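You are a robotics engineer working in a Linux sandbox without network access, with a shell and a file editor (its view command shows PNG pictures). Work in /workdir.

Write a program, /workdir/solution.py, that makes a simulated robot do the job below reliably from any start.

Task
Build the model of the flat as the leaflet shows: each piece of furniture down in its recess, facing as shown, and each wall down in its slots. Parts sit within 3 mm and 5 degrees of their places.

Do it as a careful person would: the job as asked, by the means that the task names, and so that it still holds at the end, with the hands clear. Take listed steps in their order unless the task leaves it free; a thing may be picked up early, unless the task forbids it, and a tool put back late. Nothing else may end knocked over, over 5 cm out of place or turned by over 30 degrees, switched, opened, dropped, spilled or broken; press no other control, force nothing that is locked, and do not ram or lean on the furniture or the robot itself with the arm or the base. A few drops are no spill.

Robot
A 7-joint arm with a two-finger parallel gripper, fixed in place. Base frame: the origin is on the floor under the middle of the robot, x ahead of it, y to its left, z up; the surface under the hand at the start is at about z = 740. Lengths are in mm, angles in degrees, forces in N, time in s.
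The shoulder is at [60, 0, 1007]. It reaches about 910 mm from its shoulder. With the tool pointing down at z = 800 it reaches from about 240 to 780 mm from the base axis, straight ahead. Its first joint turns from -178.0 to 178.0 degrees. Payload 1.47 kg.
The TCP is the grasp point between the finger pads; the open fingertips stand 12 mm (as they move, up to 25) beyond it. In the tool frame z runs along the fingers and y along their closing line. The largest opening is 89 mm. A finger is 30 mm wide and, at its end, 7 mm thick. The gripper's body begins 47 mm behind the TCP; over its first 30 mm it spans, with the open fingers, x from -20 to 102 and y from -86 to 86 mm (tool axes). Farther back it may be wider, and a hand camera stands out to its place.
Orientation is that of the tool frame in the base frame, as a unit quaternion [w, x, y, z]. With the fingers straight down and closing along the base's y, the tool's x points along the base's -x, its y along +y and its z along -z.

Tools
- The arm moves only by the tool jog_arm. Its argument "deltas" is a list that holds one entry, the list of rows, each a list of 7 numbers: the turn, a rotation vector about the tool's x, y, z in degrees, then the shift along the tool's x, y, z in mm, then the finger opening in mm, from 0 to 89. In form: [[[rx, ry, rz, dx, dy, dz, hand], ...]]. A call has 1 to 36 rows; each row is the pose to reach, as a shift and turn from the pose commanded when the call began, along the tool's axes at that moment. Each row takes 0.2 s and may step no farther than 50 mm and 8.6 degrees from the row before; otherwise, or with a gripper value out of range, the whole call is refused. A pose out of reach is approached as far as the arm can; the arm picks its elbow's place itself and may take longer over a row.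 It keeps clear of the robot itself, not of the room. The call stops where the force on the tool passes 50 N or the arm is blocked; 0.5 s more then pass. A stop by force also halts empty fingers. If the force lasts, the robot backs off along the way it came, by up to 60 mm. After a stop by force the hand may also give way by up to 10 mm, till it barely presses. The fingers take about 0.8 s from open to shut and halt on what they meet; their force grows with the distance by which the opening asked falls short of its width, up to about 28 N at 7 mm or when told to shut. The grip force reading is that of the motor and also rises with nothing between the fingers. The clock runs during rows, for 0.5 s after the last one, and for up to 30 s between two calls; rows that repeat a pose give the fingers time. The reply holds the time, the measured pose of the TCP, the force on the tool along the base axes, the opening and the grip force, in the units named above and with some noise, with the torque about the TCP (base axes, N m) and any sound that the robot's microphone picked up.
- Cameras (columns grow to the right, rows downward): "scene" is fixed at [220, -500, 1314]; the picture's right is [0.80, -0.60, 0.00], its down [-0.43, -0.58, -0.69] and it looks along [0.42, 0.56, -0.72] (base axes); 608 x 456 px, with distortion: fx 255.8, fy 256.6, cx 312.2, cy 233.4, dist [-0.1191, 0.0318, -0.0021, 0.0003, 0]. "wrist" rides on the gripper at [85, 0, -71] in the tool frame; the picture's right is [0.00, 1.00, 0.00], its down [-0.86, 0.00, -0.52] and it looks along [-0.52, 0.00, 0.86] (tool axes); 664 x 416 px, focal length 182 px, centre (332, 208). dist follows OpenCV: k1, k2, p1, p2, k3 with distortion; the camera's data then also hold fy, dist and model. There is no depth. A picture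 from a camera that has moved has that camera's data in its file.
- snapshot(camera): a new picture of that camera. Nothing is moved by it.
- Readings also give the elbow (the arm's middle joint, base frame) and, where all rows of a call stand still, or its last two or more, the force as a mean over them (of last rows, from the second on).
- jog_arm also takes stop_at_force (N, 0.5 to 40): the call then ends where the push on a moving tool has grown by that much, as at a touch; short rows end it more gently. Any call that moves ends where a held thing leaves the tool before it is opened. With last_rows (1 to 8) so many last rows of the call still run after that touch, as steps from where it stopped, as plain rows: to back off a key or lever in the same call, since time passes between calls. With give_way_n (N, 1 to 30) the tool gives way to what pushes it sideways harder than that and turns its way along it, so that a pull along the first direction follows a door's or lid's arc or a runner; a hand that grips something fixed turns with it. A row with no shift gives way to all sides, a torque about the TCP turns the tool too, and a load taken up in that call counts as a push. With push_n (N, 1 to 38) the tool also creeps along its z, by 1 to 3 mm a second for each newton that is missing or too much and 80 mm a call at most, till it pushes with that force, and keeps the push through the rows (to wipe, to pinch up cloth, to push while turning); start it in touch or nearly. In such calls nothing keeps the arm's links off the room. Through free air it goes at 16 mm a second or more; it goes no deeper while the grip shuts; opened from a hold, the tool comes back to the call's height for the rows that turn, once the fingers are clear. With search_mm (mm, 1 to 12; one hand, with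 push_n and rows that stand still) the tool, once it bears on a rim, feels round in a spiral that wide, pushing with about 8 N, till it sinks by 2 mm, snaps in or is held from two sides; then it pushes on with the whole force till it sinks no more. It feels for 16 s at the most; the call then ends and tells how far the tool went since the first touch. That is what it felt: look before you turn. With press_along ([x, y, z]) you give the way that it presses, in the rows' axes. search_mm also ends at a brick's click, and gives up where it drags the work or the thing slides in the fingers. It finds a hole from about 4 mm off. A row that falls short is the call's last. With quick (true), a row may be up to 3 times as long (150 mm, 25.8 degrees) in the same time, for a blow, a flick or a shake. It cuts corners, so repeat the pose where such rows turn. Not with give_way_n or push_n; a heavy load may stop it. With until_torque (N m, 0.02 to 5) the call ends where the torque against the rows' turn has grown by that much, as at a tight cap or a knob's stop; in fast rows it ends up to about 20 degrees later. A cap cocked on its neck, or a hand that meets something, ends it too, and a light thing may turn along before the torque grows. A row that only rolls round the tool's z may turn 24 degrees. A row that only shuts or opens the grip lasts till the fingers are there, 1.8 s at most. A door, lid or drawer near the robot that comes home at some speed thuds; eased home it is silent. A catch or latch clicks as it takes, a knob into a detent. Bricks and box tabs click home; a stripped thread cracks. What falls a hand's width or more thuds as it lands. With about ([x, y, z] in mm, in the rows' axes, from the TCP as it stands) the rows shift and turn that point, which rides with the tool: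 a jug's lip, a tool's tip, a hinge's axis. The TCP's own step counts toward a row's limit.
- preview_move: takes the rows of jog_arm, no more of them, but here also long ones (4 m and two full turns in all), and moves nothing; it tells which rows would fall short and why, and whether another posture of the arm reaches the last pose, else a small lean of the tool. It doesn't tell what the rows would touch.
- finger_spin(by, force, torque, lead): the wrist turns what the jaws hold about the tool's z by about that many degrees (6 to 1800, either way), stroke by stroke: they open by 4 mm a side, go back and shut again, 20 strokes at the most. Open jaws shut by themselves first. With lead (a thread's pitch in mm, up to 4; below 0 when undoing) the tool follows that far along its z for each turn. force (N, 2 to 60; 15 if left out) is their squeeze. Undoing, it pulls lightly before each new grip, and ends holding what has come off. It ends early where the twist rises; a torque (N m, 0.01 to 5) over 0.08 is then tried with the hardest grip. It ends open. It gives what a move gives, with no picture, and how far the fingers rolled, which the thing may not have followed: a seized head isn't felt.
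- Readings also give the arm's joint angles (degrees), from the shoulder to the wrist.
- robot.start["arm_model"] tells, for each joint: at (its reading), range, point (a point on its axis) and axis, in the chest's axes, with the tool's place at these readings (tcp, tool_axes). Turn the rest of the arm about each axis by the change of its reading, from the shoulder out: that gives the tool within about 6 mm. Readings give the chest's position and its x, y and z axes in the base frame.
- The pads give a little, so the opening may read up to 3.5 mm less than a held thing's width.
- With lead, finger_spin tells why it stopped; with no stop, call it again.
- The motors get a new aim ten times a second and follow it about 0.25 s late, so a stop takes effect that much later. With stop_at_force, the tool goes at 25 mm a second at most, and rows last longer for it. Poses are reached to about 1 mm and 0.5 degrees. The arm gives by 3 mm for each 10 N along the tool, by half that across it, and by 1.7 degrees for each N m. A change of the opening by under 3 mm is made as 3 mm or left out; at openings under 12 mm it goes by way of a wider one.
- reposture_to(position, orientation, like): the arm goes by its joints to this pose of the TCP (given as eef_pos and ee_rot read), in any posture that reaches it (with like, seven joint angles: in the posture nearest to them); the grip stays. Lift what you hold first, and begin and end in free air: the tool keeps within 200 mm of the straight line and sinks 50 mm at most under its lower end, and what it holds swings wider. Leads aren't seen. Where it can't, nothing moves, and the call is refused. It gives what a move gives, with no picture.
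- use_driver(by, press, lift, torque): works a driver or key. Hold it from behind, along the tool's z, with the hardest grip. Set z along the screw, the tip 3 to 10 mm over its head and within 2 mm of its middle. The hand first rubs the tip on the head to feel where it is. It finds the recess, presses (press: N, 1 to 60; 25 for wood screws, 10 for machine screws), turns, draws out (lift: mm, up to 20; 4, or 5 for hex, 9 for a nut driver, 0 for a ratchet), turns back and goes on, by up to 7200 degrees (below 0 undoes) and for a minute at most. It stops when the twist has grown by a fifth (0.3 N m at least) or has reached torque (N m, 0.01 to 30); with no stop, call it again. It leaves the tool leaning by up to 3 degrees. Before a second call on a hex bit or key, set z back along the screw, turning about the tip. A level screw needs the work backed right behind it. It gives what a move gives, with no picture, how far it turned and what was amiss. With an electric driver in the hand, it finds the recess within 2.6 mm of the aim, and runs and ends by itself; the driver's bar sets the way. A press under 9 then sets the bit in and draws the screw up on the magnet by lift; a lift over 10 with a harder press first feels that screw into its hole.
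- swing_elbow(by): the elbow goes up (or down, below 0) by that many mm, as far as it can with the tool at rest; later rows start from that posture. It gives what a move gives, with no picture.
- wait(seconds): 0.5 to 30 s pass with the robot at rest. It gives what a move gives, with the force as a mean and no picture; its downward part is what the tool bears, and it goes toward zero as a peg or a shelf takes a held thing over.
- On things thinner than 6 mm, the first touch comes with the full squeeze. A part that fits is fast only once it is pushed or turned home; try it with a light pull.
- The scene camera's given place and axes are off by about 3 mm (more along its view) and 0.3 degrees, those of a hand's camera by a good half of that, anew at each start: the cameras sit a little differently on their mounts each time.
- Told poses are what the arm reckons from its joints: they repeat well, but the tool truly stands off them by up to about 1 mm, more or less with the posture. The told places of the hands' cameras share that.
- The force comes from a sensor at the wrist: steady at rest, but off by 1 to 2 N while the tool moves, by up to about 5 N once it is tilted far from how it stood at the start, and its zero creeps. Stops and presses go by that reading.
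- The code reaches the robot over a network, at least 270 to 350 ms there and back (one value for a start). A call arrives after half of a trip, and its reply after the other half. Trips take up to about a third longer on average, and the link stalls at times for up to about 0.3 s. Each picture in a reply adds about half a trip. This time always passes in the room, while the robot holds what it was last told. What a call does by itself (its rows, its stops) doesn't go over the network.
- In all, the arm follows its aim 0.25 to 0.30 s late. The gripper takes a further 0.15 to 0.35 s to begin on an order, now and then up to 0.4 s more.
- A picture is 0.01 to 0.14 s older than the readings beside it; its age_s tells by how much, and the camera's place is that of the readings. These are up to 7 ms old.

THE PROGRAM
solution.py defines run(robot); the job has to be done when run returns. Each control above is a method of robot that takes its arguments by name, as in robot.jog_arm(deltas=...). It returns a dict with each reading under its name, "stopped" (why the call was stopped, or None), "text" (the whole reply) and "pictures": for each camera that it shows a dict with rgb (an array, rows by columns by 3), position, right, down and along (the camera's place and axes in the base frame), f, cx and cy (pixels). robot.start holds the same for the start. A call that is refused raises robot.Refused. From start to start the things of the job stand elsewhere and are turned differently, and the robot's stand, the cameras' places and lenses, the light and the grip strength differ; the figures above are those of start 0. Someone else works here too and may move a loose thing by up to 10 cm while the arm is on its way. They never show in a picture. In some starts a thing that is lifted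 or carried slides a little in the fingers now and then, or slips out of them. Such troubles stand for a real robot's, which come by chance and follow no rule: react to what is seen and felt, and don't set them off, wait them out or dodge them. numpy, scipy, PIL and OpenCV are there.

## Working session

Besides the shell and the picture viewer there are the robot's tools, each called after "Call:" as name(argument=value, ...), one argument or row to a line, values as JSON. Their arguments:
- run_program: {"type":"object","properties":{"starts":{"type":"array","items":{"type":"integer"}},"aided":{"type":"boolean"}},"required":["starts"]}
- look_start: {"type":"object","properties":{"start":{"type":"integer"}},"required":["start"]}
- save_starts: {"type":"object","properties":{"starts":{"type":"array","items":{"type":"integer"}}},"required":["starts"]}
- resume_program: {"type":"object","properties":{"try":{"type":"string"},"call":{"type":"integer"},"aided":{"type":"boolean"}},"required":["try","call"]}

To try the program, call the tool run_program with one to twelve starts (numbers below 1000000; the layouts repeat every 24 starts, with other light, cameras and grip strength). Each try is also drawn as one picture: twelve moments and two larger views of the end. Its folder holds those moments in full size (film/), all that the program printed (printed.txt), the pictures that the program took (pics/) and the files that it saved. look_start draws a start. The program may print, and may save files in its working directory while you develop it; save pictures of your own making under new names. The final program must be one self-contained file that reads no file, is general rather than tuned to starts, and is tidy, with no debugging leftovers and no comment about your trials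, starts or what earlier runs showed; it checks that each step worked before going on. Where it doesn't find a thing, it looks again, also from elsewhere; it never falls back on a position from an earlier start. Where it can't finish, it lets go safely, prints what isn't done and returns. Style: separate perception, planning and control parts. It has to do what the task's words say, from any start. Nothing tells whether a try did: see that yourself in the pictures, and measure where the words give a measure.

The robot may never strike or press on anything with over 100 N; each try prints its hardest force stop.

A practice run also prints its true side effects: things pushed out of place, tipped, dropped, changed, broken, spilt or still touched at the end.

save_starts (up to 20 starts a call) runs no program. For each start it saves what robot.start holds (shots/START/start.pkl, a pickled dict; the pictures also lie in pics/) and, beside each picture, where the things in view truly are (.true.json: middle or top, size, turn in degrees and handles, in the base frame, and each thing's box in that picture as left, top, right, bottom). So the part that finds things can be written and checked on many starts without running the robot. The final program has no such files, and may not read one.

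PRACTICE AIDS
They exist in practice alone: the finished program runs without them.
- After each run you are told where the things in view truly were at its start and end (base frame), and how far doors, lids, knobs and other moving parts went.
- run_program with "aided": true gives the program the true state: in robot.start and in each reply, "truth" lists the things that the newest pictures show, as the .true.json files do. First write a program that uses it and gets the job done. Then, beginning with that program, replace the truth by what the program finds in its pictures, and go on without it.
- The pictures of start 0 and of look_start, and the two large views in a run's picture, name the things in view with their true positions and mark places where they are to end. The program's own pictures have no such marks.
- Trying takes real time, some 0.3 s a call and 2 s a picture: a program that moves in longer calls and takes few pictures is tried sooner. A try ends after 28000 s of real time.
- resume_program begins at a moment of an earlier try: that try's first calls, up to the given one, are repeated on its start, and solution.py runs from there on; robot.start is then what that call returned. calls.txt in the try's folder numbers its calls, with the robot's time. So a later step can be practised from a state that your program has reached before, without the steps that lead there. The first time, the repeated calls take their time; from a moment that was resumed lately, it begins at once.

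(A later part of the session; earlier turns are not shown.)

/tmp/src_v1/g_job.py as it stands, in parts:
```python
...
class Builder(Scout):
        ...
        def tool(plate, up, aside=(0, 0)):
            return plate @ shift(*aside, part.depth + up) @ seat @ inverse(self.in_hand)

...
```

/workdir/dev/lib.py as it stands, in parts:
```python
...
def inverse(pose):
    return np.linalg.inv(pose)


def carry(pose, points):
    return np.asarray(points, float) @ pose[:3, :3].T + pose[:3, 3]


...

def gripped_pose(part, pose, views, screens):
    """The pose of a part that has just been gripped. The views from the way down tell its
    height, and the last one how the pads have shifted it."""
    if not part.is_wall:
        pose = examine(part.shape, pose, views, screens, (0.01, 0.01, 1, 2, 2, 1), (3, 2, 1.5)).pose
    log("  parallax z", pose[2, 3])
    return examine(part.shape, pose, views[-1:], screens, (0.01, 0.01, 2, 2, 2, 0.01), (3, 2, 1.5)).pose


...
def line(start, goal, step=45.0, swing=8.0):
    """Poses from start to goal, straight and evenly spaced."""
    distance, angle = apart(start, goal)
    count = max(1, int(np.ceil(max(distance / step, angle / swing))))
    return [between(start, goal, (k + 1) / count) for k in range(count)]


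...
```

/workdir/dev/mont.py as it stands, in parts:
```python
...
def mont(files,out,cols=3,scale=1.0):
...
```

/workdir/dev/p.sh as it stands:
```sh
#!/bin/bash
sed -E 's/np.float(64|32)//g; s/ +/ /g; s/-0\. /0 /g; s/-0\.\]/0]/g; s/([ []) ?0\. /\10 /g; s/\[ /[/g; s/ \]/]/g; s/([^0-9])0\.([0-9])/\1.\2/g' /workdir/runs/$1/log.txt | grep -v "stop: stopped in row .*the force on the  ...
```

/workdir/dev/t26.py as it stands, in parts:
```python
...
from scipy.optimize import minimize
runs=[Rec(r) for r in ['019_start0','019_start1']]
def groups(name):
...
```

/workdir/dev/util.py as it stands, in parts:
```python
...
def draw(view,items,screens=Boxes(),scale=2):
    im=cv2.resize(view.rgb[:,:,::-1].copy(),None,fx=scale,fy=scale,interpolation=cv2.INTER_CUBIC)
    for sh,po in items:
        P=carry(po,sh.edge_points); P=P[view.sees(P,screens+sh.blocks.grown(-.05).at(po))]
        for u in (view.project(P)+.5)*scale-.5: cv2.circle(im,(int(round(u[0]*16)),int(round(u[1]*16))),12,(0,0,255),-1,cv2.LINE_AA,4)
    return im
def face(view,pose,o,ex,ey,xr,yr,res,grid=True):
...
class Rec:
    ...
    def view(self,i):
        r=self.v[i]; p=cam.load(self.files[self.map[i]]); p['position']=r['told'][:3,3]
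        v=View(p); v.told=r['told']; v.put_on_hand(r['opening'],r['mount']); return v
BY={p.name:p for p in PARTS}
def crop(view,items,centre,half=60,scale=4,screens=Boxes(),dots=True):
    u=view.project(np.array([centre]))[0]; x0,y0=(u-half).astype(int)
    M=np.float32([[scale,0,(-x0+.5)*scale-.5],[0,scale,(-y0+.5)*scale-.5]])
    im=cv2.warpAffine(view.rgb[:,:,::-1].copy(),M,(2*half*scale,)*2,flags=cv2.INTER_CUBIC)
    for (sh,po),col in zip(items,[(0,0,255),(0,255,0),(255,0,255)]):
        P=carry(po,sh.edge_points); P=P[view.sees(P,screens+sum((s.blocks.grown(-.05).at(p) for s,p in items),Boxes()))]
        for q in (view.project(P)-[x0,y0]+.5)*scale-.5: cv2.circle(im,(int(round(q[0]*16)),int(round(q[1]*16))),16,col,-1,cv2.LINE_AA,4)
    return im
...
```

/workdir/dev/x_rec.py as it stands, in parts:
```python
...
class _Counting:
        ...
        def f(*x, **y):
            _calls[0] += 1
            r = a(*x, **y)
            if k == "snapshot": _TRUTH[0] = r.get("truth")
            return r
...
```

Call:
run_program(
  starts=[1,2,3,4],
  aided=true,
)

```text
start 1: the program ran to its end; ended at 1494 s after 817 calls; force stops 0; side effects: none; picture: runs/020_start1/film.png
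truly, at the start (base frame, mm): model sofa middle [305.0, 166.0, 757.0], turned 152.0 degrees; model coffee table middle [682.0, 117.0, 751.0], turned -157.0 degrees; model tv unit middle [441.0, 130.0, 765.0], turned -102.0 degrees; model bed middle [609.0, 36.0, 760.0], turned -16.0 degrees; model bathtub middle [510.0, -22.0, 754.0], turned 83.0 degrees; model washstand middle [699.0, 443.0, 760.0], turned -161.0 degrees; model desk middle [552.0, 138.0, 765.0], turned -121.0 degrees; model kitchen island middle [512.0, 270.0, 761.0], turned -145.0 degrees; model kitchen counter middle [709.0, 274.0, 761.0], turned -128.0 degrees; model larder middle [489.0, 513.0, 783.0], turned 91.0 degrees; model wardrobe middle [595.0, 324.0, 781.0], turned -170.0 degrees; model long inner wall middle [187.0, 651.0, 798.0], turned 33.0 degrees; model short inner wall middle [209.0, 618.0, 798.0], turned 33.0 degrees; model entrance wall middle [144.0, 719.0, 798.0], turned 33.0 degrees; model side wall middle [165.0, 685.0, 798.0], turned 33.0 degrees; model back wall middle [100.0, 786.0, 798.0], turned 33.0 degrees
truly, at the end (base frame, mm): model sofa middle [289.0, 346.0, 778.0], turned -135.0 degrees; model coffee table middle [236.0, 399.0, 773.0], turned 22.0 degrees; model tv unit middle [181.0, 446.0, 786.0], turned 45.0 degrees; model bed middle [471.0, 369.0, 781.0], turned -45.0 degrees; model bathtub middle [365.0, 252.0, 775.0], turned -135.0 degrees; model washstand middle [599.0, -29.0, 750.0], turned 142.0 degrees; model desk middle [448.0, 432.0, 786.0], turned -45.0 degrees; model kitchen island middle [285.0, 504.0, 782.0], turned 135.0 degrees; model kitchen counter middle [344.0, 535.0, 782.0], turned -45.0 degrees; model larder middle [398.0,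 448.0, 804.0], turned -135.0 degrees; model wardrobe middle [552.0, 222.0, 766.0], turned 105.0 degrees; model long inner wall middle [356.0, 377.0, 805.0], turned 45.0 degrees; model short inner wall middle [369.0, 307.0, 805.0], turned -45.0 degrees; model entrance wall middle [223.0, 510.0, 805.0], turned 45.0 degrees; model side wall middle [439.0, 294.0, 805.0], turned -135.0 degrees; model back wall middle [101.0, 786.0, 798.0], turned 33.0 degrees
not seated: ['washstand', 'wardrobe', 'back wall']

start 2: the program ran to its end; ended at 1019 s after 594 calls; force stops 0; side effects: none; picture: runs/020_start2/film.png
truly, at the start (base frame, mm): model sofa middle [505.0, 155.0, 757.0], turned -161.0 degrees; model coffee table middle [800.0, 180.0, 751.0], turned 140.0 degrees; model tv unit middle [597.0, 45.0, 765.0], turned -79.0 degrees; model bed middle [422.0, 72.0, 760.0], turned -86.0 degrees; model bathtub middle [623.0, -97.0, 754.0], turned 1.0 degrees; model washstand middle [721.0, 272.0, 760.0], turned -167.0 degrees; model desk middle [510.0, 5.0, 765.0], turned -78.0 degrees; model kitchen island middle [657.0, 362.0, 761.0], turned 117.0 degrees; model kitchen counter middle [655.0, 104.0, 761.0], turned 152.0 degrees; model larder middle [720.0, 403.0, 783.0], turned 150.0 degrees; model wardrobe middle [595.0, 199.0, 781.0], turned -87.0 degrees; model long inner wall middle [176.0, 549.0, 798.0], turned 48.0 degrees; model short inner wall middle [206.0, 523.0, 798.0], turned 48.0 degrees; model entrance wall middle [117.0, 603.0, 798.0], turned 48.0 degrees; model side wall middle [146.0, 576.0, 798.0], turned 48.0 degrees; model back wall middle [57.0, 656.0, 798.0], turned 48.0 degrees
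truly, at the end (base frame, mm): model sofa middle [325.0, 311.0, 778.0], turned -135.0 degrees; model coffee table middle [271.0, 363.0, 773.0], turned -40.0 degrees; model tv unit middle [217.0, 411.0, 786.0], turned 45.0 degrees; model bed middle [506.0, 333.0, 781.0], turned -45.0 degrees; model bathtub middle [401.0, 217.0, 775.0], turned 45.0 degrees; model washstand middle [335.0, 249.0, 781.0], turned 135.0 degrees; model desk middle [483.0, 396.0, 786.0], turned -45.0 degrees; model kitchen island middle [321.0, 469.0, 782.0], turned 135.0 degrees; model kitchen counter middle [379.0, 500.0, 782.0], turned -45.0 degrees; model larder middle [434.0, 412.0, 804.0], turned -135.0 degrees; model wardrobe middle [437.0, 268.0, 802.0], turned 135.0 degrees; model long inner wall middle [176.0, 549.0, 798.0], turned 48.0 degrees; model short inner wall middle [206.0, 523.0, 798.0], turned 48.0 degrees; model entrance wall middle [258.0, 475.0, 805.0], turned 45.0 degrees; model side wall middle [475.0, 258.0, 805.0], turned -135.0 degrees; model back wall middle [454.0, 453.0, 805.0], turned 135.0 degrees
not seated: ['long inner wall', 'short inner wall']

start 3: the program ran to its end; ended at 1175 s after 660 calls; force stops 0; side effects: model back wall is still touched; picture: runs/020_start3/film.png
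truly, at the start (base frame, mm): model sofa middle [390.0, -229.0, 757.0], turned 12.0 degrees; model coffee table middle [599.0, -449.0, 751.0], turned 95.0 degrees; model tv unit middle [403.0, -502.0, 765.0], turned 164.0 degrees; model bed middle [304.0, -493.0, 760.0], turned 60.0 degrees; model bathtub middle [460.0, -375.0, 754.0], turned -9.0 degrees; model washstand middle [625.0, -250.0, 760.0], turned 107.0 degrees; model desk middle [364.0, -401.0, 765.0], turned -114.0 degrees; model kitchen island middle [523.0, -248.0, 761.0], turned 153.0 degrees; model kitchen counter middle [292.0, -319.0, 761.0], turned -74.0 degrees; model larder middle [606.0, -378.0, 783.0], turned 14.0 degrees; model wardrobe middle [693.0, -322.0, 781.0], turned -64.0 degrees; model long inner wall middle [488.0, 270.0, 798.0], turned 2.0 degrees; model short inner wall middle [489.0, 230.0, 798.0], turned 2.0 degrees; model entrance wall middle [486.0, 350.0, 798.0], turned 2.0 degrees; model side wall middle [487.0, 310.0, 798.0], turned 2.0 degrees; model back wall middle [483.0, 430.0, 798.0], turned 2.0 degrees
truly, at the end (base frame, mm): model sofa middle [399.0, -10.0, 778.0], turned 180.0 degrees; model coffee table middle [398.0, 65.0, 773.0], turned -85.0 degrees; model tv unit middle [394.0, 137.0, 786.0], turned 0.0 degrees; model bed middle [543.0, -122.0, 781.0], turned -90.0 degrees; model bathtub middle [386.0, -130.0, 775.0], turned 0.0 degrees; model washstand middle [363.0, -60.0, 781.0], turned 90.0 degrees; model desk middle [572.0, -61.0, 786.0], turned -90.0 degrees; model kitchen island middle [508.0, 105.0, 782.0], turned 90.0 degrees; model kitchen counter middle [571.0, 85.0, 782.0], turned -90.0 degrees; model larder middle [548.0, -14.0, 804.0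], turned 180.0 degrees; model wardrobe middle [449.0, -118.0, 802.0], turned 90.0 degrees; model long inner wall middle [469.0, -35.0, 805.0], turned 0.0 degrees; model short inner wall middle [428.0, -94.0, 805.0], turned -90.0 degrees; model entrance wall middle [469.0, 153.0, 805.0], turned 0.0 degrees; model side wall middle [468.0, -153.0, 805.0], turned 0.0 degrees; model back wall middle [486.0, 64.0, 969.0], turned 75.0 degrees
not seated: ['back wall']

start 4: the program ran to its end; ended at 865 s after 470 calls; force stops 0; side effects: none; picture: runs/020_start4/film.png
truly, at the start (base frame, mm): model sofa middle [453.0, 158.0, 757.0], turned -9.0 degrees; model coffee table middle [599.0, 37.0, 751.0], turned -144.0 degrees; model tv unit middle [337.0, 205.0, 765.0], turned 149.0 degrees; model bed middle [608.0, 168.0, 760.0], turned -25.0 degrees; model bathtub middle [695.0, 11.0, 754.0], turned -156.0 degrees; model washstand middle [660.0, 413.0, 760.0], turned 159.0 degrees; model desk middle [482.0, 50.0, 765.0], turned 146.0 degrees; model kitchen island middle [515.0, 223.0, 761.0], turned 119.0 degrees; model kitchen counter middle [607.0, 318.0, 761.0], turned -92.0 degrees; model larder middle [730.0, 134.0, 783.0], turned -21.0 degrees; model wardrobe middle [537.0, 83.0, 781.0], turned -165.0 degrees; model long inner wall middle [201.0, 640.0, 798.0], turned 42.0 degrees; model short inner wall middle [228.0, 610.0, 798.0], turned 42.0 degrees; model entrance wall middle [147.0, 700.0, 798.0], turned 42.0 degrees; model side wall middle [174.0, 670.0, 798.0], turned 42.0 degrees; model back wall middle [94.0, 759.0, 798.0], turned 42.0 degrees
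truly, at the end (base frame, mm): model sofa middle [325.0, 382.0, 778.0], turned -135.0 degrees; model coffee table middle [271.0, 434.0, 773.0], turned -144.0 degrees; model tv unit middle [216.0, 481.0, 786.0], turned 45.0 degrees; model bed middle [506.0, 404.0, 781.0], turned -45.0 degrees; model bathtub middle [401.0, 287.0, 775.0], turned -135.0 degrees; model washstand middle [334.0, 320.0, 781.0], turned 135.0 degrees; model desk middle [484.0, 467.0, 786.0], turned -45.0 degrees; model kitchen island middle [321.0, 539.0, 782.0], turned 135.0 degrees; model kitchen counter middle [379.0, 570.0, 782.0], turned -45.0 degrees; model larder middle [434.0, 483.0, 804.0], turned -135.0 degrees; model wardrobe middle [437.0, 339.0, 802.0], turned 135.0 degrees; model long inner wall middle [391.0, 413.0, 805.0], turned 45.0 degrees; model short inner wall middle [228.0, 610.0, 798.0], turned 42.0 degrees; model entrance wall middle [258.0, 545.0, 805.0], turned 45.0 degrees; model side wall middle [475.0, 329.0, 805.0], turned -135.0 degrees; model back wall middle [453.0, 524.0, 805.0], turned -45.0 degrees
not seated: ['short inner wall']
```

```bash
cd /workdir; for s in 1 2 3 4; do echo "== $s"; dev/p.sh 020_start$s 150 | grep -n -E "TROUBLE|SLID|missing|found again|stop:|mount" | cut -c1-160 | uniq -f1 -c | head -40; done
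```

```text
== 1
      1 6:mount [.03 .03 .04 1.24 .23 -3.56] 5 felt 767.1 plate [-44.97 331.36 401.46 766.95] leaflet [-3.65 -44.95 239.34]
      1 21:missing []
      1 96: SLID
      1 194:TROUBLE the fingers missed the washstand
      1 201: found again washstand [0 0 -161.54 700.22 442.51 739.69]
      1 211:TROUBLE the fingers missed the washstand
      1 218: found again washstand [0 0. -161.96 701.06 442.34 739.79]
      1 228:TROUBLE the fingers missed the washstand
      1 235: found again washstand [0 0 -162.57 702.03 442.35 739.78]
      1 245:TROUBLE the fingers missed the washstand
      1 252: found again washstand [0 0 -163.13 703.41 442.02 739.79]
      1 262:TROUBLE the fingers missed the washstand
      1 269: found again washstand [0 0 -165.1 704.57 441.72 739.74]
      1 279:TROUBLE the fingers missed the washstand
      1 286: found again washstand [0 0. -165.59 705.41 441.58 739.79]
      1 296:TROUBLE the fingers missed the washstand
      1 303: found again washstand [0 0. -165.88 706.47 441.21 739.71]
      1 313:TROUBLE the fingers missed the washstand
      1 320: found again washstand [0 0 -166.74 707.69 441.12 739.77]
      1 330:TROUBLE the fingers missed the washstand
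      1 337: found again washstand [0 0. -167.32 708.43 440.81 739.81]
      1 347:TROUBLE the fingers missed the washstand
      1 375:TROUBLE the bathtub isn't where it was
      1 382: found again bathtub [0 0 83. 504.62 -20.19 739.73]
      1 449: stop: stopped in row 5: the held thing left the tool; the commanded pose is now the measured one [-.3 .1 -.2]
      1 450:TROUBLE the part slipped out of the fingers
      1 457: found again wardrobe [-179.27 -16.14 0 596.14 324.83 821.66]
      7 485:TROUBLE the arm stopped on its way: it found no way there; nothing moved
      2 535: SLID
      1 689:TROUBLE the short inner wall doesn't go in
      2 698: SLID
      1 793:TROUBLE the back wall isn't quite where it was
      9 796:TROUBLE the back wall can't be reached
== 2
      1 6:mount [.07 -.01 -.16 1.35 -.31 2.1] 5 felt 767.6 plate [-45. 366.25 366.57 767.55] leaflet [11.68 -90.62 221.96]
      1 28:missing ['sofa']
      1 156: found again sofa [0 0. -160.75 504.77 155.13 740.33]
      3 356:TROUBLE the long inner wall isn't quite where it was
      1 374:TROUBLE the long inner wall isn't where it was
      1 385: found again long inner wall [.01 .01 48. 176.2 549.72 749.89]
      6 389:TROUBLE the long inner wall isn't quite where it was
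     10 425:TROUBLE the short inner wall isn't quite where it was
      2 512:TROUBLE the entrance wall isn't quite where it was
      3 566:TROUBLE the plate isn't where it was
== 3
      1 6:mount [.04 .13 -.2 .56 1.24 -3.24] 5 felt 767.5 plate [-89.96 467.88 .22 767.51] leaflet [-3.85 -93.5 233.99]
      1 20:missing []
      1 224:TROUBLE the bathtub has been moved
      1 231: found again bathtub [0 0. -11.7 381.73 -324.1 740.42]
      1 242: stop: the held thing left the tool; the commanded pose is now the measured one [.8 -.5 .2]
      1 243:TROUBLE the part slipped out of the fingers
      1 250: found again bathtub [0 0 3.26 406.65 -189.84 740.34]
      3 414: SLID
      7 565:TROUBLE the plate isn't where it was
== 4
      1 6:mount [.04 -.02 -.14 1.12 .72 4.18] 5 felt 767.2 plate [-45.03 366.41 436.43 767.12] leaflet [1.6 85.26 231.99]
      1 21:missing []
     10 357:TROUBLE the short inner wall isn't quite where it was
```

```bash
cd /workdir; dev/p.sh 020_start1 150 > /tmp/l1; sed -n '78,104p;180,200p;366,382p' /tmp/l1; echo ...; sed -n '432,490p' /tmp/l1
```

```text
 move tv unit seat .6
 view 26
 sight [0 0 -.32 -.2 .04 .01] .96 .9
 view 27
 sight [0 0 .38 .05 0 0] .95 .91
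 ways .93 .66
 grip 15.8 of 16.0 [.11 -.11 .34] tilt .0 [0 0 34.4]
 view 28
 parallax z 739.83
 hold ref [0 -.08 .01 .27 -.02 -.3] 96 .88
 TRUTH-est in tool axes [.37 .15 -.17] yaw .4 tilt 0 est .0 h 50.0
 view 29
 hold [-.08 -.12 1.09] 98 .81 1.1 tally 74 74
 hold side [0 -.07 -.03] .76
 TRUTH-est in tool axes [.28 -.02 5.77] yaw -.1 tilt 0 est .1 h 50.0
 plate [.03 .01 .02 -.01 .31 .38] 551 .95
 view 30
 hold [.87 -.33 4.72] 96 .92 5.3 tally 68 88
 SLID
 hold side [0 -.06 0] .91
 TRUTH-est in tool axes [.75 -.07 .66] yaw -.1 tilt 0 est .8 h 50.0
 plate [.01 -.01 -.01 -.01 -.15 .07] 471 .98
 insert 1.3 False [-.04 .14 .11 .2 -.2 1.26] [.37 .44 .32]
 press 1.1 [-.11 -1.4 3.94]
 view 31
 seated [-.21 -.03 .13 -.23 .23 .95] 1.0 .98 .89 1203
coffee table
 insert .5 False [-.09 .07 .06 .11 -.03 .45] [.01 -.14 .84]
 view 49
 seated [-.34 -.2 .01 .04 -.06 .63] .8 .98 .85 1167
washstand
 @call 186 cpu 58 wall 405
 view 50
 sight [0 0. -.06 .07 -.29 -.01] .84 .92
 handles 1 ((1.9581474), (27.5))
 move washstand aside 10.0
 view 51
 sight [0 0 .16 .11 .64 .01] .78 .92
 view 52
 sight [0 0. -.49 .15 .26 -.01] .77 .85
 grip 39.3 of 34.0 [-.43 -.31 .4] tilt 35.05 [0 14.05 31.67]
TROUBLE the fingers missed the washstand
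washstand
 @call 200 cpu 59 wall 430
 view 53
 view 54
 spot [('hstand', .8, (.87), 937), ('hstand', .32, (.43), 453), ('hstand', .28, (.43), 447), ('hstand', .21, (.43), 447)]
 spot []
 view 112
 view 113
 view 114
 spot [('hstand', .25, (.57), 595), ('hstand', .24, (.57), 595), ('hstand', .2, (.58), 545), ('hstand', .2, (.57), 591), ('hstand', .2, (.57), 591), (
 move bathtub seat .5
 view 115
 sight [0 0. .22 .26 .16 0] .98 .8
 view 116
 sight [0 0 -.33 1.43 .82 -.05] .52 .49
TROUBLE the bathtub isn't where it was
bathtub
 @call 411 cpu 96 wall 793
 view 117
 view 118
 spot [('athtub', .87, (.81), 1949), ('athtub', .22, (.44), 2058), ('athtub', .35, (.29), 1836), ('athtub', .06, (.48), 952)]
 spot []
 found again bathtub [0 0 83. 504.62 -20.19 739.73]
...
 view 130
 seated [.19 .43 -.61 -.16 -.56 -.46] -.2 .79 .82 4495
wardrobe
 @call 461 cpu 98 wall 874
 view 131
 sight [0 0 .09 .03 .32 -.02] .92 .49
 handles -1 ((24.246635), (47.5))
 move wardrobe seat .3
 view 132
 sight [0 0. .08 .08 .12 0] 1.0 .74
 view 133
 sight [0 0. -.1 .04 -.35 -.03] .99 .64
 grip 24.1 of 24.0 [-.24 .08 -.07] tilt .16 [0 0 75.1]
 view 134
 parallax z 739.8
 hold ref [0 .02 0 -.08 .04 .1] 72 .97
 TRUTH-est in tool axes [-.32 .34 -.2] yaw -.2 tilt 0 est .1 h 82.0
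 stop: stopped in row 5: the held thing left the tool; the commanded pose is now the measured one [-.3 .1 -.2]
TROUBLE the part slipped out of the fingers
wardrobe
 @call 477 cpu 98 wall 892
 view 135
 view 136
 spot [('rdrobe', .84, (.75), 3209), ('rdrobe', .83, (.75), 3209), ('rdrobe', .39, (.48), 2817), ('rdrobe', .39, (.48), 2816), ('rdrobe', .33, (.54), 
 spot []
 found again wardrobe [-179.27 -16.14 0 596.14 324.83 821.66]
 move wardrobe aside 4.3
 view 137
 sight [0 0 .06 .44 .04 .02] .94 .85
 view 138
 sight [0 0 -.11 -.39 -.08 .06] .94 .78
 grip 24.1 of 24.0 [-.21 -.22 .43] tilt 24.95 [-10.61 0 -4.75]
 view 139
 parallax z 821.48
 hold ref [0 .28 0 -.3 .05 -.03] 71 .97
 TRUTH-est in tool axes [.51 .25 -.81] yaw 179.7 tilt 0 est 179.9 h 82.0
 view 140
 hold [-.05 -.01 -.04] 71 .97 .1 tally 69 69
 hold side [0 .02 -.08] .96
 TRUTH-est in tool axes [1.74 .47 -.02] yaw -145.8 tilt 90 est 90.0 h 52.0
 put down [.17 -.04 .09 .57 .08 -.23]
wardrobe
 @call 500 cpu 103 wall 931
 move wardrobe aside 2.8
 view 141
 sight [.13 0 0 .01 -.21 -1.59] .82 .63
 view 142
 sight [.21 0 0 -.11 .08 .04] .94 .46
 grip 24.1 of 24.0 [-.1 -.05 -.01] tilt 24.94 [-16.75 0 39.61]
 view 143
 parallax z 766.05
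 hold ref [0 -1.49 0 2.47 0 -.37] 68 .71
 TRUTH-est in tool axes [1.15 .38 -.47] yaw 116.0 tilt 90 est 90.0 h 52.0
TROUBLE the arm stopped on its way: it found no way there; nothing moved
wardrobe
TROUBLE the arm stopped on its way: it found no way there; nothing moved
wardrobe
 view 144
 hold [-1.02 -.28 -.75] 68 .97 1.7 tally 54 64
```

```bash
cd /workdir; for s in 1 2 3 4; do echo "== $s"; dev/p.sh 020_start$s 150 | grep -E "^ move|TRUTH|SLID" | awk '/^ move/{printf "\n%s %s:", $2,$3; next} /SLID/{printf " SLID"; next} {sub(/ TRUTH-est in tool axes /,""); sub(/ yaw.* tilt /,"t"); sub(/ est.*/,""); gsub(/\.[0-9][0-9]/,"&"); printf " %s", $0}' | sed -E 's/(\.[0-9])[0-9]/\1/g' | grep -v washstand | cut -c1-220; echo; done
```

```text
== 1

kitchen counter: [.4 -.0 -.3]t0 [1.1 -.4 -.1]t0 [.5 .0 .1]t0
kitchen island: [.3 .2 .2]t0 [-.0 -.3 -.3]t0 [-.4 .0 .3]t0
tv unit: [.3 .1 -.1]t0 [.2 -.0 5.7]t0 SLID [.7 -.0 .6]t0
coffee table: [.0 .2 -.7]t0 [-.0 .1 -.7]t0 [-.1 .3 -.5]t0
sofa seat: [-.1 .3 -.3]t0 [-.1 -.8 -.1]t0 [.1 -.7 -.4]t0
desk seat: [-.2 -.0 .4]t0 [-.0 -.1 -.3]t0 [.1 -.4 -.0]t0
bathtub seat:
bathtub seat: [-.1 -.3 -.4]t0 [-.1 -.2 -.2]t0 [.0 -.4 -.0]t0
bed seat: [.8 .0 .4]t0 [-.0 -.1 .6]t0 [.7 -.1 .2]t0
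wardrobe seat: [-.3 .3 -.2]t0
wardrobe aside: [.5 .2 -.8]t0 [1.7 .4 -.0]t90
wardrobe aside: [1.1 .3 -.4]t90 [.8 -.0 -.5]t90
wardrobe aside: [.8 .8 -.5]t90 [1.1 .1 -.1]t90
wardrobe aside: [1.0 -.2 -.4]t90 SLID [2.7 -.5 -1.5]t90
larder seat: [.9 -.4 -.1]t0 [-.2 -.4 -.2]t0 [.8 -.2 -.1]t0
long inner: [.5 -1.2 .3]t0 [.4 -1.2 .0]t0 [1.1 -.8 -.2]t0
short inner: [.1 .6 .3]t0 SLID [-2.2 .1 -2.4]t0 [-2.2 .5 -2.8]t3 [-1.9 .4 -2.6]t3 [-2.4 .0 -2.7]t2 [-2.0 .1 -3.0]t2 [-2.4 .5 -2.6]t3 [-2.1 .7 -2.9]t2 [-2.5 .7 -2.3]t2 [-1.7 .8 -3.1]t1 [-1.9 1.1 -2.5]t1 SLID [-2.7 .5 -.3]
side wall: [.5 -.3 .3]t0 [.4 -.5 -.1]t0 [.1 -.7 -.1]t0
entrance wall: [.8 -.2 .3]t0 [.2 -.4 .1]t0 [.9 -.6 -.0]t0
balcony wall:  TRUTH none SLID  TRUTH none  TRUTH none
back wall:

== 2

kitchen counter: [-.6 .4 .4]t0 [-.8 .0 .1]t0 [-.8 -.2 .3]t0
kitchen island: [.0 -.0 .3]t0 [-.1 .3 .0]t0 [-.1 .4 .2]t0
tv unit: [.8 .1 0]t0 [.0 -.2 -.2]t0 [.5 -.1 .4]t0
coffee table: [-.0 -.7 -.2]t0 [-.1 .4 .5]t0 [-.1 .4 .7]t0
sofa seat: [.3 -.3 -.1]t0 [.3 -.0 -.4]t0 [.2 .4 .0]t0
desk seat: [.7 -.7 .6]t0 [1.1 -.5 .1]t0 [.5 -.8 .4]t0
bathtub seat: [.2 .1 .2]t0 [.2 -.1 -.2]t0 [-.3 -.2 -.3]t0
bed seat: [.1 .4 .4]t0 [-.2 .3 -.1]t0 [.2 .1 .6]t0
wardrobe seat: [-.3 .4 -.0]t0 [.9 -.1 -.3]t0 [1.0 .2 -.0]t0
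larder seat: [.8 .5 -.3]t0 [-.0 .1 -.4]t0 [.4 .3 -.3]t0
long inner:
long inner:
long inner:
long inner:
long inner:
long inner:
long inner:
long inner:
long inner:
long inner:
short inner:
short inner:
short inner:
short inner:
short inner:
short inner:
short inner:
short inner:
short inner:
short inner:
side wall: [.5 -.0 1.8]t0 [0 .3 1.5]t0 [.4 .8 1.6]t0
entrance wall:
entrance wall:
entrance wall: [-.0 -.1 1.7]t0 [-.4 .3 1.4]t0 [.4 -.0 1.5]t0
balcony wall:  TRUTH none  TRUTH none  TRUTH none  TRUTH none  TRUTH none  TRUTH none
balcony wall:  TRUTH none  TRUTH none  TRUTH none  TRUTH none  TRUTH none
back wall: [.4 .5 1.8]t0 [.3 .4 1.5]t0 [.5 .5 1.7]t0

== 3

kitchen counter: [-.2 -.4 .8]t0 [-.6 -.2 1.3]t0 [-.6 -.1 1.6]t0
kitchen island: [.6 -.4 .8]t0 [-.3 -.2 1.4]t0 [-.3 -.1 .5]t0
tv unit: [.1 .2 .4]t0 [.6 .0 .1]t0 [.1 -.1 -.2]t0
coffee table: [.3 -.0 -.1]t0 [.5 -.1 .2]t0 [.6 .8 -.1]t0
sofa seat: [.9 0 -.3]t0 [1.2 .2 -.2]t0 [1.2 -.0 -.8]t0
desk seat: [.1 .0 1.]t0 [.8 .6 1.2]t0 [1.3 .0 .7]t0
bathtub seat:
bathtub seat: [.5 -.0 .2]t0
bathtub seat: [-.2 .4 .4]t0 [.3 .0 .7]t0 [.0 -.0 .4]t1
bed seat: [.3 .0 .2]t0 [1.1 .4 .3]t0 [1.0 -.2 -.2]t0
wardrobe seat: [.5 -.1 .2]t0 [.8 -.0 -.8]t0 [.4 .3 -1.1]t0
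larder seat: [.2 -.2 .4]t0 [1.3 -.7 -.3]t1 [1.4 -.7 -.7]t0
long inner: [.5 -1.1 1.4]t0 [.9 -.9 1.6]t0 [1.4 -.4 1.5]t0
short inner: [-1.9 -.7 1.5]t0 SLID [-2.3 -1.0 3.0]t0 [-2.2 -1.2 3.8]t1 [-2.2 -1.0 3.1]t0 SLID [-2.7 .2 2.8]t1 SLID [-1.5 -.4 3.0]t0
side wall: [.6 -1.0 1.5]t0 [1.1 -.5 .9]t0 [1.1 -.3 2.0]t0
entrance wall: [.6 .3 1.5]t0 [1.3 .0 1.2]t0 [.4 -.2 1.1]t0
balcony wall:  TRUTH none  TRUTH none  TRUTH none
back wall: [.9 1.1 1.4]t0 [.7 .4 1.3]t0 [.5 1.0 1.2]t0 [.7 .5 1.4]t0 [1.2 .5 1.4]t0 [1.1 .2 1.6]t0
back wall: [.8 .6 1.4]t0 [1.1 -.1 .9]t0 [.4 -.0 .8]t0 [.0 -.4 .7]t0 [.6 -.5 1.3]t0 [1.1 .0 1.0]t0
back wall: [.8 1.4 1.4]t0 [1.0 .2 .5]t0 [.7 .6 .3]t0 [.8 .9 1.0]t0 [.2 .6 1.3]t0 [.8 .1 1.2]t0
back wall: [.3 .3 1.3]t0 [.4 -.2 .2]t0 [.7 -.1 1.2]t0

== 4

kitchen counter: [.3 .5 .0]t0 [.4 -.0 .1]t0 [.5 .5 -.3]t0
kitchen island: [-.4 .0 .3]t0 [-.1 -.2 .3]t0 [-.1 .1 .5]t0
tv unit: [.5 -.1 -.3]t0 [.6 .5 .0]t0 [.5 .7 -.0]t0
coffee table: [.4 .9 -.9]t0 [.3 -.4 -.3]t0 [.3 -.1 -.1]t0
sofa seat: [.0 .1 -.7]t0 [.7 -.8 -.8]t0 [.4 -.3 -.9]t0
desk seat: [.5 .3 .3]t0 [.4 -.0 .1]t0 [.2 -.0 .7]t0
bathtub seat: [.0 -.5 -.2]t0 [-.2 -.4 -.0]t1 [.6 -.2 .1]t1
bed seat: [.5 -.2 .2]t0 [.7 -.2 .1]t0 [.7 -.4 .0]t0
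wardrobe seat: [-.0 .1 -.3]t0 [.2 -.3 -.0]t0 [.2 -.2 -.1]t0
larder seat: [.6 .6 -.4]t0 [.7 -.8 -.4]t0 [.8 -.4 -.2]t0
long inner: [.3 -.4 .3]t0 [.1 -.2 .2]t0 [.8 .3 .7]t0
short inner:
short inner:
short inner:
short inner:
short inner:
short inner:
short inner:
short inner:
short inner:
short inner:
side wall: [.2 .3 .3]t0 [.5 -.7 .3]t0 [1.0 -1.1 .2]t0
entrance wall: [.2 .5 .3]t0 [.9 .4 .1]t0 [1. .5 .1]t0
balcony wall:  TRUTH none  TRUTH none  TRUTH none
back wall: [.1 .9 .2]t0 [.8 -.3 .2]t0 [.8 -.3 0]t0
```

```bash
cd /workdir; dev/p.sh 020_start2 150 > /tmp/l2; dev/p.sh 020_start4 150 > /tmp/l4; dev/p.sh 020_start3 150 > /tmp/l3; sed -n '7,28p;350,392p;420,432p' /tmp/l2 | cut -c1-130; echo; sed -n '350,372p' /tmp/l4; sed -n '790,796p' /tmp/l1
```

```text
 view 5
 view 6
 view 7
 view 8
 view 9
 view 10
 view 11
 view 12
 view 13
walls [('long ', 180.0, 60.0), ('short', 180.0, 100.0), ('side ', .0, 20.0), ('entra', 180.0, -20.0), ('balco', 180.0, -60.0), ('b
 spot [('island', .87, (.92), 6694), ('hstand', .85, (.89), 1428), (' table', .82, (.9), 831), ('larder', .85, (.86), 7065), ('rdr
 spot [('ounter', .88, (.8), 7371), ('desk', .86, (.64), 2098), ('athtub', .8, (.7), 3381), ('sofa', .46, (.69), 8833), ('sofa', .
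 spot [('sofa', .46, (.69), 8833), ('sofa', .34, (.71), 8515), ('sofa', .18, (.4), 577), ('sofa', .07, (.43), 752)]
 view 14
 view 15
 view 16
 view 17
 view 18
 view 19
 view 20
 spot [('sofa', .48, (.69), 10353), ('sofa', .34, (.71), 10103), ('sofa', .27, (.44), 7914), ('sofa', .23, (.39), 9398)]
missing ['sofa']
 seated [-.84 .22 -.09 -.6 -.76 .34] .7 .96 .92 6941
long inner wall
 @call 368 cpu 65 wall 680
 move long inner wall seat 2.0
 view 100
 sight [0 0 -.41 -33.37 .99 .01] .7 .62
TROUBLE the long inner wall isn't quite where it was
long inner wall
 @call 371 cpu 65 wall 683
 move long inner wall seat 2.0
 view 101
 sight [0 0. .33 -38.68 -.23 -.03] .69 .66
TROUBLE the long inner wall isn't quite where it was
long inner wall
 @call 373 cpu 66 wall 685
 move long inner wall seat 2.0
 view 102
 sight [0 0. .08 -34.16 -.29 -.02] .59 .67
TROUBLE the long inner wall isn't quite where it was
long inner wall
 @call 375 cpu 66 wall 687
 move long inner wall seat 2.0
 view 103
 sight [0 0 -.05 -39.92 .11 -.03] .5 .59
TROUBLE the long inner wall isn't where it was
long inner wall
 @call 377 cpu 66 wall 689
 view 104
 view 105
 view 106
 view 107
 view 108
 view 109
 view 110
 view 111
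 found again long inner wall [.01 .01 48. 176.2 549.72 749.89]
 move long inner wall seat 2.0
 view 112
 sight [0 0 .28 -37.64 .23 -.04] .79 .64
TROUBLE the long inner wall isn't quite where it was
long inner wall
 @call 404 cpu 72 wall 724
 move long inner wall seat 2.0
short inner wall
 @call 414 cpu 73 wall 734
 move short inner wall seat 1.5
 view 118
 sight [0 0 -.15 25.99 .38 -.03] .83 .54
TROUBLE the short inner wall isn't quite where it was
short inner wall
 @call 416 cpu 74 wall 736
 move short inner wall seat 1.5
 view 119
 sight [0 0 -.01 13.31 .24 -.02] .72 .45
TROUBLE the short inner wall isn't quite where it was
short inner wall

short inner wall
 @call 339 cpu 51 wall 670
 move short inner wall seat 1.5
 view 90
 sight [0 0 .05 .78 .25 .02] .8 .93
 view 91
 sight [0 0 .23 26.49 -.01 -.02] .69 .73
TROUBLE the short inner wall isn't quite where it was
short inner wall
 @call 346 cpu 52 wall 678
 move short inner wall seat 1.5
 view 92
 sight [0 0. -.38 -27.54 -.41 -.03] .93 .88
TROUBLE the short inner wall isn't quite where it was
short inner wall
 @call 349 cpu 52 wall 682
 move short inner wall seat 1.5
 view 93
 sight [0 0 .18 16.42 .43 -.02] .91 .87
TROUBLE the short inner wall isn't quite where it was
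short inner wall
 @call 352 cpu 52 wall 687
 move short inner wall seat 1.5
 sight [0 0. -.2 -.52 .03 .02] .79 .95
 view 201
 sight [0 0 .25 32.64 .23 0] .57 .72
TROUBLE the back wall isn't quite where it was
back wall
 @call 809 cpu 112 wall 1572
TROUBLE the back wall can't be reached
```

```bash
cd /workdir/dev; cat mont.py; cat > t28.py <<'E'
from util import *
ims=[]
for run,i,name in [('020_start2',100,'long inner wall'),('020_start4',90,'short inner wall'),('020_start4',91,'short inner wall'),('020_start1',201,'back wall')]:
    R=Rec(run); v=R.view(i); f=[f for f in R.fits if f['views']==[i] and f['name']==name][0]
    ims.append(draw(v,[(BY[name].shape,f['out'])],scale=1))
mont(ims,'/tmp/m.png',2)
E
python3 t28.py
```

```text
import cv2,sys,numpy as np
def mont(files,out,cols=3,scale=1.0):
    ims=[cv2.imread(f) if isinstance(f,str) else f for f in files]
    h=max(i.shape[0] for i in ims); w=max(i.shape[1] for i in ims)
    rows=(len(ims)+cols-1)//cols
    M=np.zeros((rows*h,cols*w,3),np.uint8)
    for k,i in enumerate(ims):
        M[k//cols*h:k//cols*h+i.shape[0],k%cols*w:k%cols*w+i.shape[1]]=i
    if scale!=1: M=cv2.resize(M,None,fx=scale,fy=scale,interpolation=cv2.INTER_CUBIC if scale>1 else cv2.INTER_AREA)
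    cv2.imwrite(out,M)
if __name__=='__main__':
    mont(sys.argv[4:],sys.argv[1],int(sys.argv[2]),float(sys.argv[3]))
```

View /tmp/m.png

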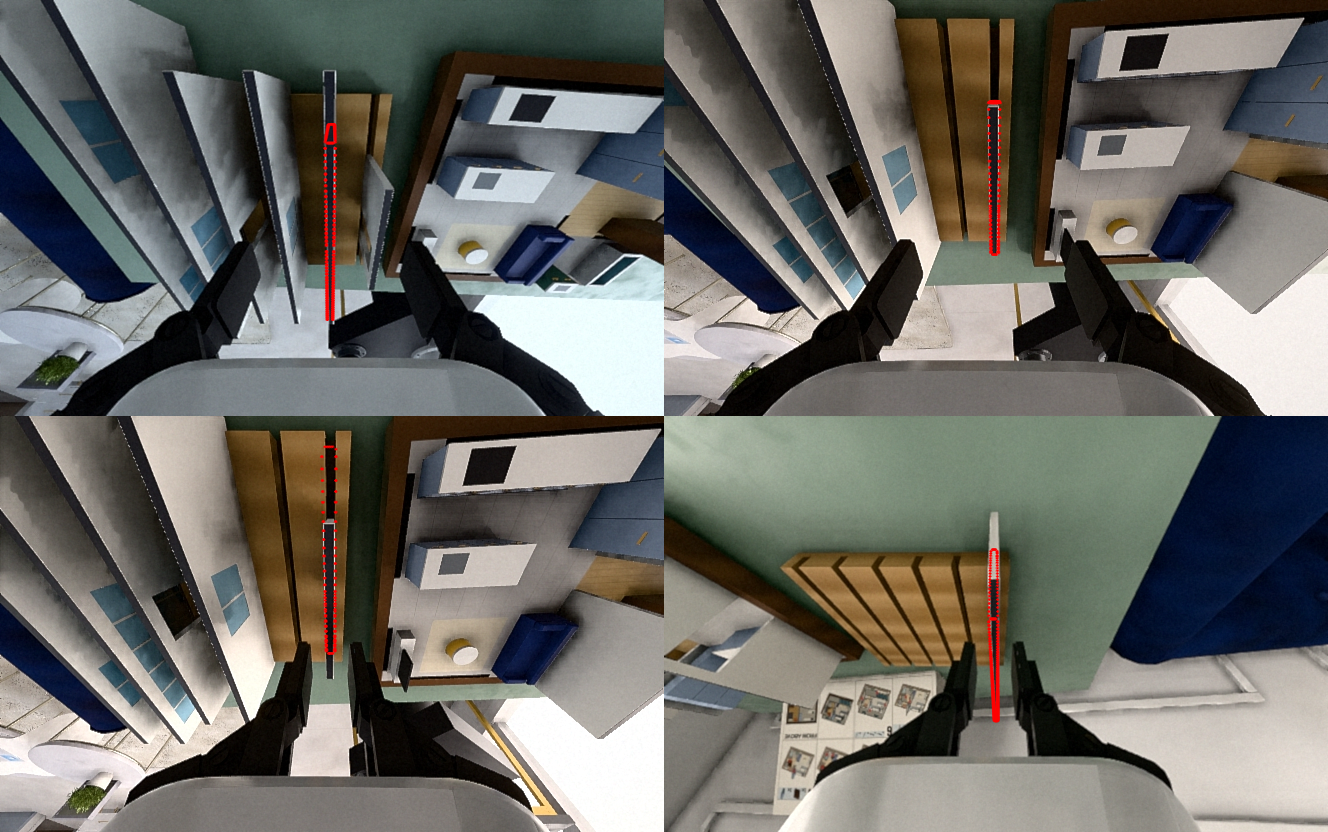

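```bash
cd /workdir/dev; cat > t29.py <<'E'
from util import *
ims=[]
for run in ['020_start1','020_start3','020_start4']:
    R=Rec(run)
    for name in ['long inner wall','short inner wall','side wall','entrance wall','balcony wall']:
        fs=[f for f in R.fits if f['name']==name and 'gripped_pose' in f['by']]
        if not fs: continue
        f=fs[0]; v=R.view(f['views'][-1]); po=f['out']; L=BY[name].shape.high[0]
        s=np.sign(carry(inverse(po),v.eye)[0]-carry(inverse(po),v.tool[:3,3])[0])
        im=face(v,po,(s*L,0,100),(0,s,0),(s,0,0),(-8,8),(-16,6),.08,False)
        for y in (-3,3): cv2.line(im,(int((y+8)/.08),0),(int((y+8)/.08),30),(0,0,255))
        cv2.line(im,(0,75),(40,75),(0,0,255)); cv2.putText(im,name[:5]+run[-1],(2,268),0,.5,(0,255,255))
        ims.append(im)
mont(ims,'/tmp/m.png',7)
E
python3 t29.py
```

```text
(no output)
```

View /tmp/m.png

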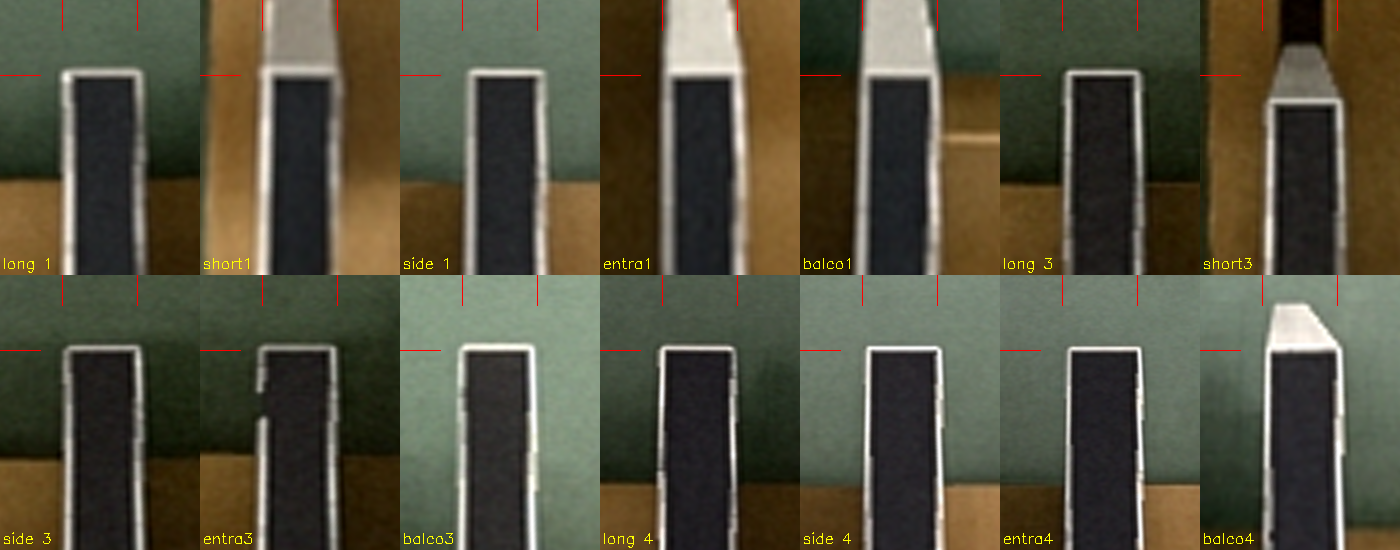

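```bash
cd /workdir; sed -n '556,575p' /tmp/l2 | cut -c1-130; echo; sed -n '555,575p' /tmp/l3 | cut -c1-130; echo; sed -n '/^balcony wall/,/^back wall/p' /tmp/l1 | cut -c1-130; sed -n '218,262p' /tmp/l3 | cut -c1-130
```

```text
 view 145
 hold [-1.12 1.49 6.19] 85 .99 8.2 tally 82 85
 hold side [0 .08 -.12] .89
 TRUTH none
 plate [-.03 .07 -.01 -.44 -.87 -.17] 104 .92
 view 146
 hold [.08 .1 .89] 86 1.0 1.2 tally 82 86
 hold side [0 .06 -.03] .91
 TRUTH none
 plate [-.02 0 .13 -.16 .11 -.06] 12 1.0
TROUBLE the plate isn't where it was
balcony wall
 view 147
 hold [-1.98 1.69 4.93] 85 .96 8.4 tally 82 85
 hold side [0 .04 -.06] .91
 TRUTH none
 plate [-.02 0 .03 .09 -.06 -.01] 103 .92
 view 148
 hold [.64 -.05 1.42] 86 1.0 4.0 tally 82 86
 hold side [0 .05 -.01] .94

 view 130
 hold [-2.63 1.29 4.16] 85 .94 9.1 tally 83 85
 hold side [0 -.08 -.02] .91
 TRUTH-est in tool axes [.73 .48 1.37] yaw 179.8 tilt 0 est .2 h 100.0
 plate [.01 -.01 -.14 .56 .28 -.03] 62 .98
 view 131
 hold [-.16 .13 .81] 85 1.0 1.1 tally 82 85
 hold side [0 -.05 .06] .83
 TRUTH-est in tool axes [.55 1.03 1.2] yaw 179.8 tilt 0 est .2 h 100.0
 plate [0 0 -.03 .27 -.56 -.01] 35 .6
TROUBLE the plate isn't where it was
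back wall
 view 132
 hold [-2.27 1.33 5.19] 85 .96 9.3 tally 83 85
 hold side [0 -.04 0] .88
 TRUTH-est in tool axes [.78 .59 1.41] yaw 179.7 tilt 0 est .2 h 101.0
 plate [.01 -.01 .03 -.03 .26 -.03] 61 .97
 view 133
 hold [-.4 .16 .62] 85 1.0 1.4 tally 83 85
 hold side [0 0 .04] .84
 TRUTH-est in tool axes [1.22 .5 1.4] yaw -179.8 tilt 0 est .3 h 101.0

balcony wall
 @call 777 cpu 111 wall 1514
 move balcony wall seat 2.9
 view 194
 sight [0 0. -.19 -.18 0 -.01] .98 .91
 view 195
 sight [0 0. .06 .04 .29 -.01] .91 .89
 grip 5.9 of 6.0 [-.77 -.34 -.21] tilt 10.1 [-84.27 -.01 104.23]
 view 196
 parallax z 748.36
 hold ref [.01 .65 -.06 .25 .11 -4.71] 111 .68
 TRUTH none
 view 197
 hold [.72 -.97 6.03] 111 .87 9.0 tally 71 111
 SLID
 hold side [0 .07 .26] .87
 TRUTH none
 plate [.04 .04 -.01 -.47 -.32 .2] 109 .79
 view 198
 hold [.12 -.19 .8] 111 .86 1.3 tally 97 105
 hold side [0 0. -.02] .86
 TRUTH none
 plate [.02 .02 .06 .27 .28 .1] 90 .98
 insert 6.8 False [.18 .02 -.33 -.17 .36 6.76] [.22 -.26 1.3]
 press 6.7 [.67 -1.1 3.7]
 view 199
 seated [-.17 -.25 -.16 -.08 -1. 1.08] 1.8 .87 .8 4905
back wall
balcony wall
 seated [-.06 -.23 .01 -.22 -1.74 -.59] .0 .68 .73 4997
bathtub
 @call 224 cpu 38 wall 460
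 move bathtub seat .5
 view 58
 sight [0 0 .22 -.32 -.38 0] .99 .75
 view 59
TROUBLE the bathtub has been moved
bathtub
 @call 231 cpu 38 wall 473
 view 60
 view 61
 spot [('athtub', .93, (.74), 2328), ('athtub', .26, (.28), 2126), ('athtub', .08, (.38), 948), ('athtub', .07, (.38), 1046)]
 spot []
 found again bathtub [0 0. -11.7 381.73 -324.1 740.42]
 move bathtub seat .5
 view 62
 sight [0 0 -.02 -.23 .08 0] .95 .75
 view 63
 sight [0 0 -.01 .31 -.26 0] .73 .53
 grip 30.1 of 30.0 [.16 -.2 .46] tilt .11 [0 0 34.04]
 view 64
 parallax z 740.21
 hold ref [0 .52 .01 -.95 .02 -.72] 197 .93
 TRUTH-est in tool axes [.52 -.01 .21] yaw -.0 tilt 0 est .2 h 28.0
 stop: the held thing left the tool; the commanded pose is now the measured one [.8 -.5 .2]
TROUBLE the part slipped out of the fingers
bathtub
 @call 250 cpu 39 wall 501
 view 65
 view 66
 spot [('athtub', .68, (.72), 2142), ('athtub', .52, (.86), 1484), ('athtub', .52, (.86), 1484), ('athtub', .49, (.87), 1436), ('a
 spot []
 found again bathtub [0 0 3.26 406.65 -189.84 740.34]
 move bathtub seat 4.7
 view 67
 sight [0 0 -.31 -.19 -.39 -.05] .76 .62
 view 68
 sight [0 0. .32 -.28 -.34 -.09] .84 .42
 grip 65.9 of 66.0 [.41 -.31 .53] tilt .26 [0 0. 28.68]
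 view 69
 parallax z 740.41
 hold ref [.93 0 -.01 .01 .64 .11] 151 .79
 TRUTH-est in tool axes [-.23 .48 .41] yaw .0 tilt 0 est .1 h 28.0
 view 70
 hold [-.52 -1.66 1.33] 172 .69 2.4 tally 110 118
```

```bash
cd /workdir/dev; (python3 - <<'E' > /tmp/a.txt &
import re,sys
s=open('t26.py').read().replace("['019_start0','019_start1']","['019_start0','020_start1','020_start2','020_start3','020_start4']")
open('t26.py','w').write(s)
E
); sleep 1; cat > t30.py <<'E'
from util import *
ims=[]
for run,name in [('020_start3','bathtub'),('020_start2','sofa'),('020_start4','sofa'),('020_start4','bathtub')]:
    R=Rec(run); p=BY[name]; fs=[f for f in R.fits if f['name']==name]
    sel=[[f for f in fs if 'sight' in f['by'] and len(f['views'])==1][-2],[f for f in fs if 'sight' in f['by'] and len(f['views'])==1][-1], [f for f in fs if 'gripped_pose' in f['by']][-1]]
    for f in sel:
        v=R.view(f['views'][-1]); c=carry(f['out'],p.shape.hull.centres[0]); d=np.linalg.norm(c-v.eye)
        if name=='sofa': v.rgb=np.uint8(255*(v.rgb/255.)**.55)
        half=int(min(100,182*55/d)); im=crop(v,[(p.shape,f['out'])],c,half,4); ims.append(cv2.resize(im,(400,400),interpolation=cv2.INTER_AREA))
mont([ims[i] for i in (0,3,6,9,1,4,7,10,2,5,8,11)],'/tmp/m.png',4)
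E
python3 t30.py
```

```text
(no output)
```

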